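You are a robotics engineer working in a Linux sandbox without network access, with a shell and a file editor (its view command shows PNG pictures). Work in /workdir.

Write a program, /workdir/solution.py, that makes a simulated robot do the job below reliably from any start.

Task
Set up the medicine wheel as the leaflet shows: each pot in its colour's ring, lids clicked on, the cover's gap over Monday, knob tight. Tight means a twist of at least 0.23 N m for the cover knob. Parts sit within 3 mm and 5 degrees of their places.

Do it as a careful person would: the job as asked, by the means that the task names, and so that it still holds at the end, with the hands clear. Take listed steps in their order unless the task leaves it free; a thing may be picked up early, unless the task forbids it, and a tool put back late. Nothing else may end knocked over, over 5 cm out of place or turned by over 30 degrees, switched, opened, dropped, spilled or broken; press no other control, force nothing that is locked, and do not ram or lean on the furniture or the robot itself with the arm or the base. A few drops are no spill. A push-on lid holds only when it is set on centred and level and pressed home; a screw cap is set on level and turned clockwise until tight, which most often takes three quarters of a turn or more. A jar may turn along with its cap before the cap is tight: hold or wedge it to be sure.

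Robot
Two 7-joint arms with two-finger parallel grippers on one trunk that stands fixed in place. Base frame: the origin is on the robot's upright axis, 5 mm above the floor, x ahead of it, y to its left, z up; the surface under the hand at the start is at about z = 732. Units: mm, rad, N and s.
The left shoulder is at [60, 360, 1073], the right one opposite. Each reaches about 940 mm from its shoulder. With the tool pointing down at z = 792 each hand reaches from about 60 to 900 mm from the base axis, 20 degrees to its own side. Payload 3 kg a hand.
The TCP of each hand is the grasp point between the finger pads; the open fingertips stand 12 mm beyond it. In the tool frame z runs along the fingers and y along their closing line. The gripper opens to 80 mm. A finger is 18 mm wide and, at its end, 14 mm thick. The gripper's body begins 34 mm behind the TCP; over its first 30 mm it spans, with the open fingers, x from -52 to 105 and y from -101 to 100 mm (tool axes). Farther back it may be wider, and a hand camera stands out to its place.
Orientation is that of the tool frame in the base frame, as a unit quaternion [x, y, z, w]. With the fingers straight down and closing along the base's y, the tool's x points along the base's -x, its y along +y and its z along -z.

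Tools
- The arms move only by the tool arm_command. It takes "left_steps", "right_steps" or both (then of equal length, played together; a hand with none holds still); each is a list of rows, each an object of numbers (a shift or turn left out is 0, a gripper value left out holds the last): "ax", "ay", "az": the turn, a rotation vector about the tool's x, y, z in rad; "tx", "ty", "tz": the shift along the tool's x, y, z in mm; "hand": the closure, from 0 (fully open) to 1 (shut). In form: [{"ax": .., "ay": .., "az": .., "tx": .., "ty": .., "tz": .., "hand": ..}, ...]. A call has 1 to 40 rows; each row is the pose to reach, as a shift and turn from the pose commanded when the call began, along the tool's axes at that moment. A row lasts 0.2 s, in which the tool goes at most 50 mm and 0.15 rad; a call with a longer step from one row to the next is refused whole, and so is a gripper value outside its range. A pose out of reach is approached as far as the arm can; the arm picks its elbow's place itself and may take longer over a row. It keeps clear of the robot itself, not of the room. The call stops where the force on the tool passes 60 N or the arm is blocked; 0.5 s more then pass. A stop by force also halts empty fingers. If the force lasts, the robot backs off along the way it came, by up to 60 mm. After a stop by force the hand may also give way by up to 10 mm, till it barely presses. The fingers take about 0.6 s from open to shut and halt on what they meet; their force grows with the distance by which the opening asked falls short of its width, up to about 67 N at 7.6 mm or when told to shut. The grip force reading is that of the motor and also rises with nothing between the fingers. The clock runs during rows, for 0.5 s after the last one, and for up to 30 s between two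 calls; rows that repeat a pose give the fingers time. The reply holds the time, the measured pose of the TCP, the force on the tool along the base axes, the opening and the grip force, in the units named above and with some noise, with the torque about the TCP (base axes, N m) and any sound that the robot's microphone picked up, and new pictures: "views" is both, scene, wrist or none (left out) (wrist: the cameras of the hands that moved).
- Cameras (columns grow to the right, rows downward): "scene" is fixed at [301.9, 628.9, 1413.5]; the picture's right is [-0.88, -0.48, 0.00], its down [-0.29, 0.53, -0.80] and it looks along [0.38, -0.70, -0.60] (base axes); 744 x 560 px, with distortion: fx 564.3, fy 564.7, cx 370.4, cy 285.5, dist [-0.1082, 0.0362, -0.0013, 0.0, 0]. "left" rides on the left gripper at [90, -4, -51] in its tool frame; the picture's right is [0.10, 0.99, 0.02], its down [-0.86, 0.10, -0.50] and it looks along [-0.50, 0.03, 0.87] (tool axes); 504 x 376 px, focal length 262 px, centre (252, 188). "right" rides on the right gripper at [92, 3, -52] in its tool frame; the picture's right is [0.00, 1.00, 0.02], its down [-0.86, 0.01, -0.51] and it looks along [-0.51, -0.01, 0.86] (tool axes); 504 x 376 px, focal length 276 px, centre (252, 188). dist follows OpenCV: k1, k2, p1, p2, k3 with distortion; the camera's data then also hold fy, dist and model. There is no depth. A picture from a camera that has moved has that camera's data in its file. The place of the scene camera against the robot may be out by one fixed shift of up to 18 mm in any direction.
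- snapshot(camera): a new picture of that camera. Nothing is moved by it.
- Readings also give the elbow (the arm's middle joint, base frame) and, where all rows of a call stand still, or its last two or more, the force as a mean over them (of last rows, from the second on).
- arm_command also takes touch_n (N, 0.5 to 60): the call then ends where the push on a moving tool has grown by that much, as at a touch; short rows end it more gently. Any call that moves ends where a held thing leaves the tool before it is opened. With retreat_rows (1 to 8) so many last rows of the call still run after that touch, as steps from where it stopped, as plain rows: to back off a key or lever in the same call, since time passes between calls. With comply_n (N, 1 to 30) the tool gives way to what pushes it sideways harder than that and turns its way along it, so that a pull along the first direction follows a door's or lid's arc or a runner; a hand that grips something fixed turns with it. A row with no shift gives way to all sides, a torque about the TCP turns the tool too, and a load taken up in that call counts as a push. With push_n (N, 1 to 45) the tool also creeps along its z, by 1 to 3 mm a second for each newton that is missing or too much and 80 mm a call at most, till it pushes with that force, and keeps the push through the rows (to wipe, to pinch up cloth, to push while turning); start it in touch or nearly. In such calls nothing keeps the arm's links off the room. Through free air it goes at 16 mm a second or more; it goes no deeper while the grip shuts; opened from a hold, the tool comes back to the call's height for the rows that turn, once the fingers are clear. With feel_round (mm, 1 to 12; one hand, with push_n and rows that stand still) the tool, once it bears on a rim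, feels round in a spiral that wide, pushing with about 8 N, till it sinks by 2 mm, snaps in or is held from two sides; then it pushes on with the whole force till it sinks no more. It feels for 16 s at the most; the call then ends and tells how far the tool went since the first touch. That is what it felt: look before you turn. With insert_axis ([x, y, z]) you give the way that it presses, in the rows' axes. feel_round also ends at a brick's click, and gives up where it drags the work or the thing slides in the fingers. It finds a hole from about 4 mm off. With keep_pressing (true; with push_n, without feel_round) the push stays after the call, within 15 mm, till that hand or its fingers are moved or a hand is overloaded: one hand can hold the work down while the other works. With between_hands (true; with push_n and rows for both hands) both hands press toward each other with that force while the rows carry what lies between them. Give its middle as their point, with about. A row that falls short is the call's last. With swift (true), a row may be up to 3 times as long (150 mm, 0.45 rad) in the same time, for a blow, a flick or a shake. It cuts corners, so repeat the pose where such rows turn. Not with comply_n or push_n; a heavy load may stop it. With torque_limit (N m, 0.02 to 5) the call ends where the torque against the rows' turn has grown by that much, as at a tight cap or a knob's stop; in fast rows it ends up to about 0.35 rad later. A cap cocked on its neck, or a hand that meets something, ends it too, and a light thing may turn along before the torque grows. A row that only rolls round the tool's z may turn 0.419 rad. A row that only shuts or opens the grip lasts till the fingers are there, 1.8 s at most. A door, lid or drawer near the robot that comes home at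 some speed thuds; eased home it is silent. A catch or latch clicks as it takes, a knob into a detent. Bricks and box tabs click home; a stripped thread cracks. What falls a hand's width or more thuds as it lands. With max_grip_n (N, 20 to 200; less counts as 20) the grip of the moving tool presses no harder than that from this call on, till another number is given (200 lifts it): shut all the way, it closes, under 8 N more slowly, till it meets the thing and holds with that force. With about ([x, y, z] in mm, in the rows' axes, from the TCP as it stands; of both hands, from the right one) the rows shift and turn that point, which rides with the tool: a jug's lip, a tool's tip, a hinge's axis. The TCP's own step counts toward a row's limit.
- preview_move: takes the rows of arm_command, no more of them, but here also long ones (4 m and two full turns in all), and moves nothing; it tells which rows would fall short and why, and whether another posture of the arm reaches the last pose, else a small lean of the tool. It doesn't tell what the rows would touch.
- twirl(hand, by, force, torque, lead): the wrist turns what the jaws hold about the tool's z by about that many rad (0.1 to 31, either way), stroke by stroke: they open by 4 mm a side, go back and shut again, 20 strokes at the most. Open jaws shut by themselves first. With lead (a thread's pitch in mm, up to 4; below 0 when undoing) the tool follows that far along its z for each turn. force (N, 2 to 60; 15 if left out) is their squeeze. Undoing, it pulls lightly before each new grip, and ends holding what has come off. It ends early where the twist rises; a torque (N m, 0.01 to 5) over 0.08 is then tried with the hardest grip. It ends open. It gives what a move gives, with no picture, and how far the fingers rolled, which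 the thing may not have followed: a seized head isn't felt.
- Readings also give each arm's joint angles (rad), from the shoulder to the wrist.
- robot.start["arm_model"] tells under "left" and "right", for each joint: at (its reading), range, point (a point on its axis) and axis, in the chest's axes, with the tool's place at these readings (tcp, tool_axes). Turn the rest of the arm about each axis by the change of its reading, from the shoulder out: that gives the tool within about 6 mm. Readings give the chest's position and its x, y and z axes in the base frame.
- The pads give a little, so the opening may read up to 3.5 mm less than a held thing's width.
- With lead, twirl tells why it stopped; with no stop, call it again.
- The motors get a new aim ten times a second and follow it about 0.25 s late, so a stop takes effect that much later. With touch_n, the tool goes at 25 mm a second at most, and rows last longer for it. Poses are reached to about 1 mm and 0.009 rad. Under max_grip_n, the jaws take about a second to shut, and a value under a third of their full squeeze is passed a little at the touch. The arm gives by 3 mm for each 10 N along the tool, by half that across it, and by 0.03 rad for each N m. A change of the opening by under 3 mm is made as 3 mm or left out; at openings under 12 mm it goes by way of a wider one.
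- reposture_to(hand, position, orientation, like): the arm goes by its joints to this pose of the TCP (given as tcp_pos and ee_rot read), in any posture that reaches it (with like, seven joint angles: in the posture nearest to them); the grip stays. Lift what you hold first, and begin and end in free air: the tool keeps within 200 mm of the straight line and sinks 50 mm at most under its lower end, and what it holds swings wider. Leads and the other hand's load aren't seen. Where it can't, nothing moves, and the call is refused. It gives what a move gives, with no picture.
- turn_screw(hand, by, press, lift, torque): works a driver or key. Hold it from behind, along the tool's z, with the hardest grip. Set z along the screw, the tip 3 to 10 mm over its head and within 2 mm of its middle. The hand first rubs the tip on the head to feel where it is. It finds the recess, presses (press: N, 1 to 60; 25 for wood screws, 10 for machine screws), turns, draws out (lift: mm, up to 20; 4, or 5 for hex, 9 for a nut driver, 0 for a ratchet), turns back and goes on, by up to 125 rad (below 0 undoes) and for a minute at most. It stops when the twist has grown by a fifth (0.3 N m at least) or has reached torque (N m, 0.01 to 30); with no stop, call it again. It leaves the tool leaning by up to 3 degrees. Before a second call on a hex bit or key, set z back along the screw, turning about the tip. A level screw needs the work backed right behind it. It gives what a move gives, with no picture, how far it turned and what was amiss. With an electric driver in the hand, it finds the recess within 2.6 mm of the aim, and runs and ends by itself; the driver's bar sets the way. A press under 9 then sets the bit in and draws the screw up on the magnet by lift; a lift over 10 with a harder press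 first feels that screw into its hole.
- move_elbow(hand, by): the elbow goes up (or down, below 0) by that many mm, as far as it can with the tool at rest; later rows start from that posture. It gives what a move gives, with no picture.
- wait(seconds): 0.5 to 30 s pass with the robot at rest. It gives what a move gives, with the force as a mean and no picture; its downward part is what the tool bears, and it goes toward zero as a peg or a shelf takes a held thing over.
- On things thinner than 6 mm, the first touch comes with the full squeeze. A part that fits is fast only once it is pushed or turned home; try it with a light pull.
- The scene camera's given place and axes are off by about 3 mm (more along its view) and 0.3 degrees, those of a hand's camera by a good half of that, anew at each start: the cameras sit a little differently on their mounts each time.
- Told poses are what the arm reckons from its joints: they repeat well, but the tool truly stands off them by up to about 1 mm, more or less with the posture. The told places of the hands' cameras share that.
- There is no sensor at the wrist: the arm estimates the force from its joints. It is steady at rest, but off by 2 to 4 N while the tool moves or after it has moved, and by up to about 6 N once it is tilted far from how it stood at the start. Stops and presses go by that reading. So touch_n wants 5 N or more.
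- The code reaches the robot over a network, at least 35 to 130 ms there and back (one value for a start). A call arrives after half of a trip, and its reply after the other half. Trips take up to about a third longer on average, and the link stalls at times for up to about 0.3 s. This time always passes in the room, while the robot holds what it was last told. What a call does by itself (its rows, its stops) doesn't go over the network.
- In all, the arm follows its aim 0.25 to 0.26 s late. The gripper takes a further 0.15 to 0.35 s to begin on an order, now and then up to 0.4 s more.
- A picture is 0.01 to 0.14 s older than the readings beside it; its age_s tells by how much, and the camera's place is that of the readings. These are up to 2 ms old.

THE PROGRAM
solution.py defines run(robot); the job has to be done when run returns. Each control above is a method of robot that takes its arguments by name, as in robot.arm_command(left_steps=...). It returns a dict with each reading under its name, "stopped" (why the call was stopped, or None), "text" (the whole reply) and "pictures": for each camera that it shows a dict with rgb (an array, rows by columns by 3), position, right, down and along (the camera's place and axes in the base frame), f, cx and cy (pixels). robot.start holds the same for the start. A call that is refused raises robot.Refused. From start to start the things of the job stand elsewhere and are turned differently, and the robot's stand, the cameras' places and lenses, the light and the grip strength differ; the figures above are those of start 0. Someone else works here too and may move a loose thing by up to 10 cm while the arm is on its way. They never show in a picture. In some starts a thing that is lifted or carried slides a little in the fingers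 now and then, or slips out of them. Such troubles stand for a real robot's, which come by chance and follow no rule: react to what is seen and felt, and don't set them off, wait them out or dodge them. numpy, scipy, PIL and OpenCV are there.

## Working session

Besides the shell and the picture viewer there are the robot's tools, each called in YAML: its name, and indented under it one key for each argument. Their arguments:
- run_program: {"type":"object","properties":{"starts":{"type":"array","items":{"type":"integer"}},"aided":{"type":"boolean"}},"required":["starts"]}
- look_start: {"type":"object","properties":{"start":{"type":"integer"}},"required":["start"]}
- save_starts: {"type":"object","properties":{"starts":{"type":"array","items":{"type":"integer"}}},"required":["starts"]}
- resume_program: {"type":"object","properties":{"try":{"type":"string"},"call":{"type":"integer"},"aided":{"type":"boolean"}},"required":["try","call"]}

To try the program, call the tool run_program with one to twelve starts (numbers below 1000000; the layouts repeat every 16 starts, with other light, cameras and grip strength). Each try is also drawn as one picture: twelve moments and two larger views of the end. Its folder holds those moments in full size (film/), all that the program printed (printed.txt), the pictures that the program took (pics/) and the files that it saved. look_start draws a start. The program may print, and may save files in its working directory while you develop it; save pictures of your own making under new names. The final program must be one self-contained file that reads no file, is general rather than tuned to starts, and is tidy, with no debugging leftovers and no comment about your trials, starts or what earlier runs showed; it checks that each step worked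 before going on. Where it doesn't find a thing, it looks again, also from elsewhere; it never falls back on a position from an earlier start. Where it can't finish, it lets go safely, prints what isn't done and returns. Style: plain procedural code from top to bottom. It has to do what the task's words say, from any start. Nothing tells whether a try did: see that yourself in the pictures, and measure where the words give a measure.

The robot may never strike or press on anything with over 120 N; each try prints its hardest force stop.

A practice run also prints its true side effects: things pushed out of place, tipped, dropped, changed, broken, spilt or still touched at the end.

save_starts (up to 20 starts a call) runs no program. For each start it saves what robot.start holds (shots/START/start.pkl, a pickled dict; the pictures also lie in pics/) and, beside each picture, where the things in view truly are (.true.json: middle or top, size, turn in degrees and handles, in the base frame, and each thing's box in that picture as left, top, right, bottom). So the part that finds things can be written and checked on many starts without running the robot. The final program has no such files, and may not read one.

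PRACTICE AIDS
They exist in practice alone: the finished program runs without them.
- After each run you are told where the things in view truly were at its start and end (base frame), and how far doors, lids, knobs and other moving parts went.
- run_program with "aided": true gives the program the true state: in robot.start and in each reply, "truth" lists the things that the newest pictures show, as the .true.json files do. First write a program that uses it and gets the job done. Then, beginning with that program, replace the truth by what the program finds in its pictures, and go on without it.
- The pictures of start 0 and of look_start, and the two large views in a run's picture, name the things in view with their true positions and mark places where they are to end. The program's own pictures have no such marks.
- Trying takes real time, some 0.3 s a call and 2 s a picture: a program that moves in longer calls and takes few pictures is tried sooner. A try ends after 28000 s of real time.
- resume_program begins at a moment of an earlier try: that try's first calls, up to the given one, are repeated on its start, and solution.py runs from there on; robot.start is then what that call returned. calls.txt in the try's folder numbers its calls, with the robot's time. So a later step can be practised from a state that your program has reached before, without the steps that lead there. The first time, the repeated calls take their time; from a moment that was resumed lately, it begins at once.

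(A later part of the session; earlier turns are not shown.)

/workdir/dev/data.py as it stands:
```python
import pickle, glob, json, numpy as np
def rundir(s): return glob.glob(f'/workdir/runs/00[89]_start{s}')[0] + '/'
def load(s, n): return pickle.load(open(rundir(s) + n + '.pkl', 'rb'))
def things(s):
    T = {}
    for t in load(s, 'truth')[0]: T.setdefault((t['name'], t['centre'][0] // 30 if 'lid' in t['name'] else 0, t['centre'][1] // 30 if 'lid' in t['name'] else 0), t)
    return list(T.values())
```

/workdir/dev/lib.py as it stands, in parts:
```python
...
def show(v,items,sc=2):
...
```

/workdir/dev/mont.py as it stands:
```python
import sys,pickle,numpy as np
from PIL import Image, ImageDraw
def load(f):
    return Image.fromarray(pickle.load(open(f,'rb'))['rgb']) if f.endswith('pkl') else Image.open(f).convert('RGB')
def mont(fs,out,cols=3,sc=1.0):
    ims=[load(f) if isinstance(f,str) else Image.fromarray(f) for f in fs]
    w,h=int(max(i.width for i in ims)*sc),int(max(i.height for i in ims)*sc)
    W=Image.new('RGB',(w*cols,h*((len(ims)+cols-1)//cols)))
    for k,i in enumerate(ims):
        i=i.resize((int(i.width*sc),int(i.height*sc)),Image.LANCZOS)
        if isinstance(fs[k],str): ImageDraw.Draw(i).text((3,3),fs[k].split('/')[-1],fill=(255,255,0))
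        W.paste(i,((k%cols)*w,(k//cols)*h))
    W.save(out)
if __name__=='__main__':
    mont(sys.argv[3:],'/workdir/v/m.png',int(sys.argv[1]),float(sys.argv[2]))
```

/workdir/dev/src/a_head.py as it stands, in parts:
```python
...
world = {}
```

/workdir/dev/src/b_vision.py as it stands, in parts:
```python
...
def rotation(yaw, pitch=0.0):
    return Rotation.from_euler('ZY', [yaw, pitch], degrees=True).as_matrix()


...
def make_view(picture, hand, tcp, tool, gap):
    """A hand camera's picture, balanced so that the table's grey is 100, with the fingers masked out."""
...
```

```bash
cd /workdir/runs; grep -v -E '\] (wheel|part) ' 011_start52/log.txt | cut -c1-210 | sed 's/  */ /g' | head -150
```

```text
[103s c87 v53] calibrate right [439.86 -23.75 779.9 98.42 1.02 -1.19 -0.49 3.49 0.09 -0.04 0.01] [0.89 0.87 0.89 0.84 0.86]
[108s c90 v53] calibrate right [439.86 -23.74 779.9 98.4 1.02 -1.69 -0.41 2.23 0.11 0.03 0.01] [0.88 0.87 0.87 0.85 0.87]
[139s c104 v58] calibrate left [440.16 -23.95 780. 98.35 1.02 -0.28 -1.37 -1. 0.14 0.04 0.03] [0.86 0.85 0.9 0.86 0.86]
[139s c104 v58] PLAN green pot green left [623.6 34.81 810.54 -16. 0. ] [475.27 -75.88 824.98 -17.65 0. ] 1.01 False
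[150s c112 v61] hold green [ 0.23 -0. 30.4 0. ] [ 0.25 -0.11 29.92 -0.44] 0.95 0.0 -0.49
[153s c115 v62] slip green [-0.21 0.32 0.29 -0.39] 0.9
[159s c119 v63] insert green 0.34 [-0.6 0. 1.2]
[161s c122 v64] sits green [ 0.31 -0.23 -0. ] 0.55 -100.16
[161s c122 v64] PLAN yellow pot yellow left [529.6 316.03 810.54 32. 0. ] [502.91 -28.79 825.24 34.38 0. ] 1.16 False
[171s c130 v67] hold yellow [ 0.29 0. 30.3 0. ] [ 0.73 0.28 29.58 -0.11] 0.9 0.0 0.21
[176s c133 v68] slip yellow [-0.45 -0.1 -0.33 -0.19] 0.95
[181s c137 v69] insert yellow -0.18 [0.4 0. 1.3]
[184s c140 v70] sits yellow [0.27 0.14 0. ] 0.55 -96.17
[184s c140 v70] PLAN blue pot blue left [502.54 182.31 810.54 24. 0. ] [421.66 -84.18 825.09 26.5 0. ] 1.19 False
[194s c148 v73] hold blue [ 0.23 0. 30.7 0. ] [ 0.67 0.18 30.35 -0.89] 1.0 0.0 -0.49
[194s c149 v73] STOP stopped in row 5 (left hand): the held thing left the tool; the commanded pose is now the measured one
[195s c149 v73] LOST blue
[198s c152 v74] PLAN blue pot blue left [507.11 170.75 810.54 24. 0. ] [421.66 -84.18 825.09 26.5 0. ] 1.19 False
[202s c156 v76] PLAN blue pot blue left [558.1 113.76 810.54 24. 0. ] [421.66 -84.18 825.09 26.5 0. ] 1.2 False
[205s c158 v77] PLAN blue pot blue left [573.22 97.79 810.54 20. 0. ] [421.66 -84.18 825.09 26.5 0. ] 1.2 False
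[214s c166 v80] hold blue [ 0.29 -0. 30.6 0. ] [ 1.11 0.07 30.33 -0.73] 0.9 0.0 0.21
[218s c169 v81] slip blue [-0.02 0.11 -0.58 -0.2 ] 0.95
[223s c173 v82] insert blue -0.19 [-1.5 0.9 0.1]
[226s c176 v83] sits blue [ 0.08 -0.05 -0. ] 0.6 -91.81
[226s c176 v83] PLAN red pot red left [722.79 105.57 810.54 -40. 0. ] [430.54 37.88 825.21 -41.61 0. ] 1.02 False
[236s c184 v86] hold red [ 0.14 0. 30.6 0. ] [ 0.34 0.18 29.97 -0.76] 0.95 0.0 0.51
[236s c185 v86] STOP stopped in row 5 (left hand): the held thing left the tool; the commanded pose is now the measured one
[237s c185 v86] LOST red
[240s c188 v87] PLAN red pot red left [725.93 109.86 810.54 -36. 0. ] [430.54 37.88 825.21 -37.61 0. ] 1.03 False
[248s c196 v90] hold red [ 0.29 0. 30.1 0. ] [ 0.99 0.09 29.87 0.47] 0.9 0.0 0.21
[252s c199 v91] slip red [-0.52 0.25 0.01 -1.48] 0.85
[258s c203 v92] insert red 0.25 [-0.1 1.1 1.7]
[261s c206 v93] sits red [ 0.09 0.24 -0. ] 0.57 -99.8
[261s c206 v93] PLAN orange pot orange left [720.99 219.18 810.55 -76. 0. ] [482.82 21.88 825.03 -69.7 0. ] 1.91 False
[270s c214 v96] hold orange [-0.54 0. 30.6 0. ] [-0.34 0.09 30.04 -0.42] 1.0 0.0 -0.19
[274s c217 v97] slip orange [-0.04 0.43 0.17 -0.48] 0.75
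[279s c221 v98] insert orange 0.34 [0.3 0.4 1.2]
[282s c224 v99] sits orange [ 0.38 -0.69 -0. ] 0.62 -91.83
[282s c224 v99] PLAN pink pot pink left [746.91 278.61 810.55 -12. 0. ] [386.23 8.04 825. -13.68 0. ] 1.08 False
[291s c232 v102] hold pink [ 0.65 0. 30. 0. ] [ 0.38 0.16 29.39 0.14] 0.95 0.0 -0.49
[296s c235 v103] slip pink [ 0.09 0.17 0.33 -0.51] 0.9
[302s c239 v104] insert pink -0.12 [-0.1 -0.4 1.3]
[304s c242 v105] sits pink [ 0.49 0.25 -0. ] 0.52 -99.55
[304s c242 v105] PLAN purple pot purple left [677.01 260.42 810.54 24. 0. ] [381.14 -46.23 825.24 -41.73 0. ] 1.78 False
[314s c250 v108] hold purple [ 0.17 0. 31.1 0. ] [ 0.59 0.24 30.49 -0.06] 0.9 0.0 0.01
[318s c253 v109] slip purple [ 0.16 0.64 0.07 -0.7 ] 0.65
[324s c257 v110] insert purple -0.05 [-1.2 -1.1 2.1]
[326s c260 v111] sits purple [ 0.1 -0.35 -0. ] 0.57 -164.13
[326s c260 v111] PLAN lid green left [638.4 218.58 794.27 4.01 0. ] [474.88 -75.85 839.46 6.27 0. ] 1.45 False
[339s c269 v114] hold lid [ 0.26 0. 13.9 0. ] [-0.02 -0.09 14.29 -0.58] 1.0 0.3 -1.59
[344s c272 v115] slip lid [-0.14 0.14 0.23 0.09] 0.75
[357s c281 v118] PLAN lid green left [645. 225. 794.27 3.88 0. ] [474.77 -75.57 839.08 6.33 0. ] 1.45 False
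[370s c290 v121] hold lid [-0.12 0. 13.6 0. ] [-0.48 0.11 13.82 -0.59] 1.0 0.3 -1.29
[374s c293 v122] slip lid [-0.11 -0.07 0.05 0. ] 0.79
[379s c297 v123] insert lid -1.02 [-1.6 0.5 1.1]
[382s c300 v124] sits lid [-1. 0.44 -0. ] 0.72 -92.13
[382s c300 v124] PLAN lid yellow left [ 522.72 -242.79 794.27 -120. 0. ] [ 502.71 -28.89 839.43 -125.78 0. ] 1.85 False
[396s c309 v127] hold lid [-0.18 -0. 13.9 0. ] [-0.72 0.26 13.93 -0.44] 0.94 0.4 -1.09
[400s c312 v128] slip lid [-0.45 -0.1 0.16 0.12] 0.62
[405s c316 v129] insert lid -0.73 [-1.1 0.4 1.5]
[407s c319 v130] sits lid [-0.12 0.57 -0. ] 0.91 -104.13
[407s c319 v130] PLAN lid orange left [ 601.06 -165.08 794.27 -72. 0. ] [483.35 21.76 839.16 -73.75 0. ] 1.49 False
[420s c328 v133] hold lid [-0.08 -0. 14.2 0. ] [-0.44 0.01 14.29 -0.53] 0.94 0.1 -1.59
[423s c331 v134] slip lid [-0.2 0.08 0.13 -0.17] 0.75
[428s c335 v135] insert lid -1.21 [-1.1 1.5 1.2]
[431s c338 v136] sits lid [-0.13 0.44 -0. ] 0.78 -99.79
[431s c338 v136] PLAN lid red left [724.71 -58.36 794.27 -24. 0. ] [431.25 38.53 839.01 -21.78 0. ] 1.96 False
[442s c347 v139] hold lid [ 0.19 0. 14.1 0. ] [ 0.07 0.14 14.34 -0.81] 1.0 0.2 -1.09
[447s c350 v140] slip lid [ 1.91 0.11 -0.35 -3.62] 0.88
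[452s c354 v141] insert lid -1.14 [0.2 0.2 3.2]
[455s c357 v142] sits lid [-1.05 -0.16 -0. ] 0.78 -95.95
[455s c357 v142] PLAN lid blue right [ 531.67 -347.44 795.4 -48. 8. ] [421.07 -83.58 840.32 6.18 8. ] 3.96 False
[473s c367 v145] hold lid [ 1.91 -0. 15.22 8. ] [ 1.72 0.18 15.27 7.61] 0.83 0.07 -1.29
[477s c370 v146] slip lid [-0.04 -0.12 -0.01 -0.1 ] 0.83
[482s c374 v147] insert lid -1.08 [-1.2 0.9 -0.6]
[485s c377 v148] sits lid [-1.41 -0.26 -0. ] 0.72 -44.17
[485s c377 v148] PLAN lid pink right [ 659.67 -373.25 796.28 47.99 -16. ] [385.48 7.81 841.2 78.24 -16. ] 4.66 False
[496s c386 v151] hold lid [ -4.4 -0. 15.6 -16. ] [ -4.73 0.14 15.36 -15.85] 1.0 -0.11 -1.29
[501s c389 v152] slip lid [-0.07 -0.12 0.21 -0.42] 0.57
[516s c398 v155] PLAN lid purple right [ 630. -315. 794.17 -35.92 0. ] [381.23 -46.7 839.38 -37.75 0. ] 2.03 False
[528s c407 v158] hold lid [ 0.19 -0. 14. 0. ] [ 0.06 -0.03 13.76 0.36] 1.0 -0.1 -1.29
[532s c410 v159] slip lid [-0.7 0.25 -0.94 1.1 ] 1.0
[537s c414 v160] insert lid -1.6 [-1.6 -0.7 0.4]
[540s c417 v161] sits lid [ 0.01 0.33 -0. ] 0.84 -71.99
[540s c417 v161] PLAN lid pink left [798.43 42.23 795.4 16. 8. ] [385.65 8.17 840.6 -97.79 8. ] 5.59 False
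[556s c427 v164] hold lid [ 2.48 0. 15.04 8. ] [ 2.29 0.14 14.77 6.98] 1.0 0.07 -1.29
[563s c430 v165] slip lid [ 2.35 0.01 0.05 -4.09] 0.81
[568s c434 v166] insert lid -1.73 [-0.6 0. 2.3]
[570s c437 v167] sits lid [-0.15 0.4 -0. ] 0.84 148.11
[570s c437 v167] PLAN sleeve None left [716.2 409.68 822.48 -20. 0. ] [440.06 -24.04 836.72 -21.79 0. ] 0.89 False
[579s c445 v170] hold sleeve [ 0.48 -0. 43. 0. ] [ 1.22 -0.12 42.58 0.27] 0.95 0.0 0.02
[585s c448 v171] slip sleeve [0.21 0.03 0.1 0.24] 0.89
[592s c452 v172] insert sleeve 0.14 [-0.2 -0.4 1.5]
[595s c455 v173] sits sleeve [-0.06 -0.57 0. ] 0.72 -99.95
[595s c455 v173] PLAN cover None right [ 866.96 -353.72 800.08 -48.5 16. ] [440.49 -23.87 859.06 14.31 16. ] 5.46 False
[609s c464 v176] hold cover [ 5.9 -0. 18.8 16. ] [ 4.96 0.23 17.68 14.42] 0.8 0.0 -0.49
[615s c467 v177] slip cover [ 1.18 -0.05 -0.86 0.28] 0.79
[620s c470 v177] insert cover -0.08 [-0.2 -0.5 -0.9]
[625s c475 v179] sits cover [0.28 0.56 0. ] 0.86 -0.09
[625s c475 v179] PLAN washer None right [ 701.09 -329.98 793.4 20. 0. ] [439.86 -23.92 870.71 22.29 0. ] 1.75 False
[636s c484 v182] hold washer [-0.23 -0. 12.9 0. ] [-0.51 0.22 13.31 0.32] 0.95 0.2 -0.24
[636s c485 v182] STOP stopped in row 5 (right hand): the held thing left the tool; the commanded pose is now the measured one
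[637s c485 v182] LOST washer
[673s c517 v200] END cpu 57.92
```

```bash
cd /workdir/runs && grep heard 011_start52/replies.txt | cut -c1-110,170-500 | head -3; sed -n '/^14[6-9] /p;/^150 /p;/^48[2-6] /p' 011_start52/replies.txt | cut -c1-130; grep -E 'c27[2-5] |c39[0-1] ' 011_start52/log.txt | cut -c1-200; for s in 57 58; do echo == $s; grep -E 'press|LOST|STOP|FELT|NOT|SOUND|calibrate|insert (lid|cov|sle)' 011_start$s/log.txt | cut -c1-170 | sed 's/  */ /g' | head -30; grep -A12 -m1 'PLAN washer' 011_start$s/log.txt | cut -c1-150| sed 's/  */ /g'; done
```

```text
297 379.1 left 9 {'touch_n': 7} [474.8, -76.3, 837.6] F [-1.6, 0.5, 1.1] T [0.0, -0.17, -0.08] gap 38.8 q [0.5p', "stopped in row 8 (left hand): the force on the tool changed by as much as was asked; the commanded pose now lies on the row's line, as far along as the tool got"]
316 404.6 left 9 {'touch_n': 7} [502.7, -28.6, 838.0] F [-1.1, 0.4, 1.5] T [0.11, -0.23, -0.02] gap 39.0 q [0.ap', "stopped in row 8 (left hand): the force on the tool changed by as much as was asked; the commanded pose now lies on the row's line, as far along as the tool got"]
335 428.1 left 9 {'touch_n': 7} [482.8, 21.6, 837.9] F [-1.1, 1.5, 1.2] T [-0.05, -0.15, 0.01] gap 38.5 q [0.1p', "stopped in row 8 (left hand): the force on the tool changed by as much as was asked; the commanded pose now lies on the row's line, as far along as the tool got"]
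146 191.8 left 7 {'touch_n': 7} [502.2, 181.5, 810.7] F [0.4, 0.8, 1.6] T [0.05, -0.05, 0.02] gap 42.2 q [0.12, 0.326, 0.23, 2.463
147 193.5 left 1 {'max_grip_n': 30} [502.2, 181.5, 810.7] F [0.3, 0.9, 1.4] T [0.04, -0.05, 0.02] gap 33.5 q [0.12, 0.326, 0.23, 2
149 195.1 left 5 {} [501.7, 182.1, 899.4] F [-0.9, -0.4, 0.0] T [0.06, -0.07, -0.11] gap 0.0 q [0.075, 0.084, 0.304, 2.478, -0.045
150 196.2 left 1 {'max_grip_n': 30} [501.7, 182.1, 899.5] F [-1.1, -0.5, 0.1] T [0.08, -0.08, -0.1] gap 42.0 q [0.075, 0.084, 0.30
482 634.5 right 1 {} [699.9, -329.0, 793.0] F [-1.5, -0.1, -0.7] T [0.06, -0.02, -0.18] gap 33.5 q [0.501, 0.764, -0.48, 1.812, 0.
483 635.7 right 1 {'max_grip_n': 30} [699.9, -329.0, 793.0] F [-1.5, 0.0, -0.6] T [0.05, -0.02, -0.19] gap 25.2 q [0.501, 0.764, -
485 637.4 right 5 {} [700.6, -329.8, 904.4] F [-1.6, 0.2, -1.8] T [-0.01, -0.13, -0.12] gap 0.0 q [0.562, 0.555, -0.569, 1.84, 0.3
486 638.6 right 1 {'max_grip_n': 30} [700.7, -329.7, 904.6] F [-1.6, 0.2, -1.5] T [-0.02, -0.14, -0.14] gap 33.0 q [0.562, 0.555, 
[344s c272 v115] slip lid [-0.14  0.14  0.23  0.09] 0.75
[344s c272 v115] wheel [439.92 -24.08 780.06] 98.33 0.81
[346s c274 v116] wheel [440.03 -24.29 779.99] 98.02 0.61
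[346s c274 v116] wheel [440.04 -24.3  779.98] 98.02 0.62
[503s c391 v153] wheel [439.76 -24.1  779.99] 98.45 0.59
[503s c391 v153] wheel [439.77 -24.09 779.99] 98.46 0.6
== 57
[89s c87 v53] calibrate left [571.01 0.71 692. -91.18 0.95 0.33 -2.42 -3.96 0.17 0.06 0.06] [0.85 0.86 0.88 0.87 0.86]
[96s c90 v53] calibrate left [571. 0.72 692. -91.17 0.94 0.35 -2.38 -1.4 0.19 0.04 0.06] [0.87 0.89 0.91 0.9 0.89]
[128s c104 v58] calibrate right [570.76 -0.11 691.8 -91.23 0.95 0.52 -0.77 0.28 0.13 0.01 0.02] [0.85 0.88 0.84 0.85 0.87]
[146s c120 v63] STOP stopped in row 3 (right hand): it sank and bears again, or is held from two sides; the commanded pose is now the measured one
[149s c120 v63] FELT blue -0.03
[208s c157 v75] FELT red 0.47
[253s c195 v87] STOP stopped in row 3 (left hand): it sank and bears again, or is held from two sides; the commanded pose is now the measured one
[256s c195 v87] FELT green 0.32
[298s c232 v99] STOP stopped in row 3 (left hand): it sank and bears again, or is held from two sides; the commanded pose is now the measured one
[301s c232 v99] FELT orange 0.38
[325s c251 v105] insert lid 1.71 [1.1 1.6 2.8]
[333s c258 v106] press green 0.25 [ 1.82 -1.11 -1.65] 14.57 [2. 0.9 1.9] [-3.2 6.1 28.7] heard: snap 0.0
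[382s c297 v118] insert lid 0.43 [ 1.6 -0.3 1.4]
[392s c305 v119] press yellow 0.28 [ 0.93 -0.04 -1.92] 18.14 [1.9 2. 0.9] [-7.4 10.7 38.4] heard: snap 0.0
[414s c323 v124] insert lid 0.15 [ 2. -1.1 1.2]
[425s c334 v125] press purple 0.15 [ 1.04 -1.38 -1.85] 25.22 [ 1. -0.3 0.6] [-14.3 10. 46.1] heard: snap 0.0
[446s c352 v130] insert lid 0.03 [ 0.3 0.3 -0.8]
[455s c361 v131] press blue 0.36 [ 1.62 -0.86 -1.84] 21.47 [2.3 0.1 2.4] [-8.8 7.4 42.3] heard: snap 0.0
[480s c380 v136] insert lid 0.48 [-1.2 3. -0.2]
[489s c388 v137] press orange 0.14 [ 2.04 1.54 -1.86] 19.06 [-2.8 2.1 -0.8] [-13.2 -4.4 36.2] heard: snap 0.0
[508s c406 v142] insert lid 1.85 [-2. -0.1 0.9]
[517s c414 v143] press red 0.2 [ 1.64 0.79 -1.9 ] 18.1 [-3.9 -0.2 2.3] [-13.1 -8.1 36.7] heard: snap 0.0
[598s c474 v162] insert lid -0.08 [-2.2 2.6 -0.4]
[607s c483 v163] press pink -0.16 [ 1.11 0.78 -1.96] 21.99 [-2.6 -0.2 -1. ] [-16.8 -9. 39.5] heard: snap 0.0
[629s c501 v168] insert sleeve 66.98 [1.9 1.6 0.6]
[629s c502 v168] STOP stopped in row 3 (left hand): it sank and bears again, or is held from two sides; the commanded pose is now the measured one
[635s c502 v168] FELT sleeve 0.28
[658s c520 v173] insert cover 30.73 [-2.8 -0.3 -0.5]
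[658s c521 v173] STOP stopped in row 3 (right hand): it sank and bears again, or is held from two sides; the commanded pose is now the measured one
[663s c521 v173] FELT cover 0.53
[698s c545 v182] PLAN washer None right [697.26 6.81 704.95 180. 0. ] [577.28 -1.33 767.41 100.51 0. ] 1.77 False
[702s c547 v183] part washer [697.34 6.73 691.8 ] 0.0 0.77
[703s c549 v184] part washer [697.86 6.51 691.8 ] 0.0 0.93
[708s c554 v185] hold washer [ 0.16 -0. 13.3 0. ] [-0.19 -0.04 12.81 -0.73] 0.96 -0.3 -0.55
[713s c557 v186] slip washer [-0.05 -0.02 0.36 0.61] 0.84
[713s c557 v186] wheel [577.53 -1.12 691.79] 264.51 nan
[713s c557 v186] wheel [577.52 -1.15 691.78] 214.0 nan
[726s c564 v188] wheel [577.27 -1.07 691.82] 264.5 nan
[726s c564 v188] wheel [577.25 -1.07 691.83] 315.99 nan
[728s c566 v189] wheel [576.87 -1.23 691.84] 264.49 nan
[728s c566 v189] wheel [576.81 -1.23 691.84] 263.98 nan
[732s c568 v190] wheel [577.38 -1.2 691.84] 264.49 1.0
[732s c568 v190] PLAN washer None right [735. 0. 704.95 136.12 0. ] [577.38 -1.2 767.4 100.49 0. ] 1.61 False
== 58
[100s c87 v53] calibrate right [616.27 -31.96 644.3 147.9 1.02 0.38 -0.61 4.34 0.03 0.02 0.01] [0.01 0.04 0.06 0.03 0.03]
[122s c99 v59] calibrate right [531.38 7.16 644.3 151.02 0.97 -0.57 0.2 0.43 0.06 0.06 -0. ] [0.88 0.88 0.89 0.84 0.87]
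[129s c102 v59] calibrate right [531.39 7.15 644.3 151.03 0.96 -0.89 0.3 1.02 0.09 0.09 -0. ] [0.89 0.89 0.87 0.84 0.89]
[161s c116 v64] calibrate left [531.36 7.2 643.2 151.25 0.96 -2.38 -1.72 0.65 0.04 -0.13 0.04] [0.86 0.88 0.86 0.83 0.87]
[197s c132 v69] FELT yellow -1.04
[296s c205 v93] FELT purple 0.26
[329s c235 v103] STOP stopped in row 5 (left hand): the held thing left the tool; the commanded pose is now the measured one
[330s c235 v103] LOST blue
[496s c356 v143] insert lid -0.1 [-0.3 -0.3 3.2]
[504s c363 v144] press red 0.08 [ 0.8 -1.39 -1.82] 13.94 [-0.4 -1.4 2.9] [-5.8 2.1 30.6] heard: snap 0.0
[528s c381 v149] insert lid 0.13 [-0.4 -1.4 1. ]
[537s c389 v150] press blue 0.14 [ 1.01 -1.73 -1.86] 18.4 [ 0.4 -1.1 1.9] [-10.8 6.7 37.6] heard: snap 0.0
[562s c407 v155] insert lid 3.98 [ 0. -1.7 1. ]
[579s c408 v155] FELT lid 0.68
[588s c415 v156] press green -0.04 [ 0.2 -0.84 -1.74] 14.31 [ 0.3 -1.1 3.5] [-6.7 4.2 29. ] heard: snap 0.0
[611s c433 v161] insert lid 0.6 [0.4 0.1 3.6]
[619s c440 v162] press yellow -0.13 [ 1.65 -0.09 -1.93] 14.21 [ 0.8 -2. 3.1] [-4.7 3.4 30.1] heard: snap 0.0
[646s c459 v167] insert lid 5.3 [ 0.2 -1.3 1.6]
[646s c460 v167] STOP stopped in row 3 (right hand): it sank and bears again, or is held from two sides; the commanded pose is now the measured one
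[656s c460 v167] FELT lid 1.1
[664s c467 v168] press orange 0.04 [ 0.55 1.29 -2.06] 14.13 [ 3.8 -1.3 2.4] [-4.4 -9.6 28.6] heard: snap 0.0
[686s c485 v173] insert lid -0.29 [ 0. -1.6 2.6]
[694s c492 v174] press purple -0.48 [ 1.06 0.24 -2.28] 13.93 [1.3 1. 3.1] [-5.7 -5.7 32.3] heard: snap 0.0
[721s c511 v179] insert lid 2.22 [ 0.6 -1.1 3.5]
[729s c518 v180] press pink 0.37 [ 0.86 -1.41 -1.83] 14.22 [ 0. -1.8 1.9] [-5.5 4.4 29.5] heard: snap 0.0
[752s c535 v185] insert sleeve -0.2 [-0.3 -1.2 2.2]
[778s c553 v190] insert cover 1.28 [-0.2 -0.5 4. ]
[783s c558 v192] PLAN washer None right [ 429.15 -428.8 656.49 16. 0. ] [522.46 15.46 728.01 15.15 0. ] 0.57 False
[787s c560 v193] part washer [ 429.22 -429.09 644.3 ] -0.0 0.73
[789s c562 v194] part washer [ 429.14 -429.02 644.3 ] 0.0 0.91
[794s c567 v195] hold washer [ 0.43 0. 13. 0. ] [ 0.29 0.19 12.82 -0.82] 0.88 -0.5 -0.58
[800s c570 v196] slip washer [ 0.05 0.12 -0.14 0.44] 0.75
[800s c570 v196] wheel [522.78 15.77 644.28] 151.16 nan
[800s c570 v196] wheel [522.78 15.78 644.29] 96.0 nan
[813s c577 v198] wheel [522.93 15.61 644.32] 151.15 1.0
[813s c577 v198] PLAN washer None right [ 435. -420. 657.59 16.13 0. ] [522.93 15.61 728.04 15.15 0. ] 0.55 False
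[816s c579 v199] part washer [ 435.45 -419.16 644.3 ] 0.13 0.77
[818s c581 v200] part washer [ 434.96 -419.12 644.3 ] 0.13 0.93
[824s c586 v201] hold washer [-0.14 0. 13. 0. ] [-0.4 0.17 12.78 -0.67] 0.92 -0.4 -0.58
[828s c589 v202] slip washer [-0.14 -0.02 -0.01 0.17] 0.76
```

```bash
cd /workdir/dev && cat >> lib.py <<'E'
def vload(run,n):
    d=glob.glob(f'/workdir/runs/{run}' if '_' in str(run) else f'/workdir/runs/*_start{run}'); d=sorted(d)[-1]
    raw,w,T=pickle.load(open(f'{d}/v{n}.pkl','rb')); world.clear(); world.update(w)
    try: world['obstacles']=pickle.load(open(d+'/obstacles.pkl','rb'))
    except Exception: pass
    v=make_view(*raw); v['truth']=T; return v
E
cat > vs.py <<'E'
# vs.py COLS SCALE run:n[,n..] ...  -> views with the believed outlines
from lib import *
from mont import mont
ims=[]
for a in sys.argv[3:]:
    run,ns=a.split(':')
    for n in ns.split(','):
        v=vload(run,n); items=[('wheel',world['wheel'],rotation(world['monday']))] if 'wheel' in world else []
        L=world[v['hand']]['load']
        items+=[(p['kind'],p['place'],rotation(p['yaw'])) for p in world['parts'] if not p['seated'] and p is not L]
        if L: h=L['hold']; items.append((L['kind'],v['tcp']+v['tool']@h[:3],v['tool']@rotation(0,h[3]-180)@rotation(L['spin'])))
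        im=show(v,items,1 if float(sys.argv[2])<=1 else 2); cv2.putText(im,f'{run}:{n}',(4,14),0,.5,(255,255,0)); ims.append(im)
mont(ims,'/workdir/v/m.png',int(sys.argv[1]),float(sys.argv[2])/(1 if float(sys.argv[2])<=1 else 2))
E
python3 vs.py 4 0.9 52:73,74,109,110,115,116,140,153,177,178,182,183
```

```text
(no output)
```

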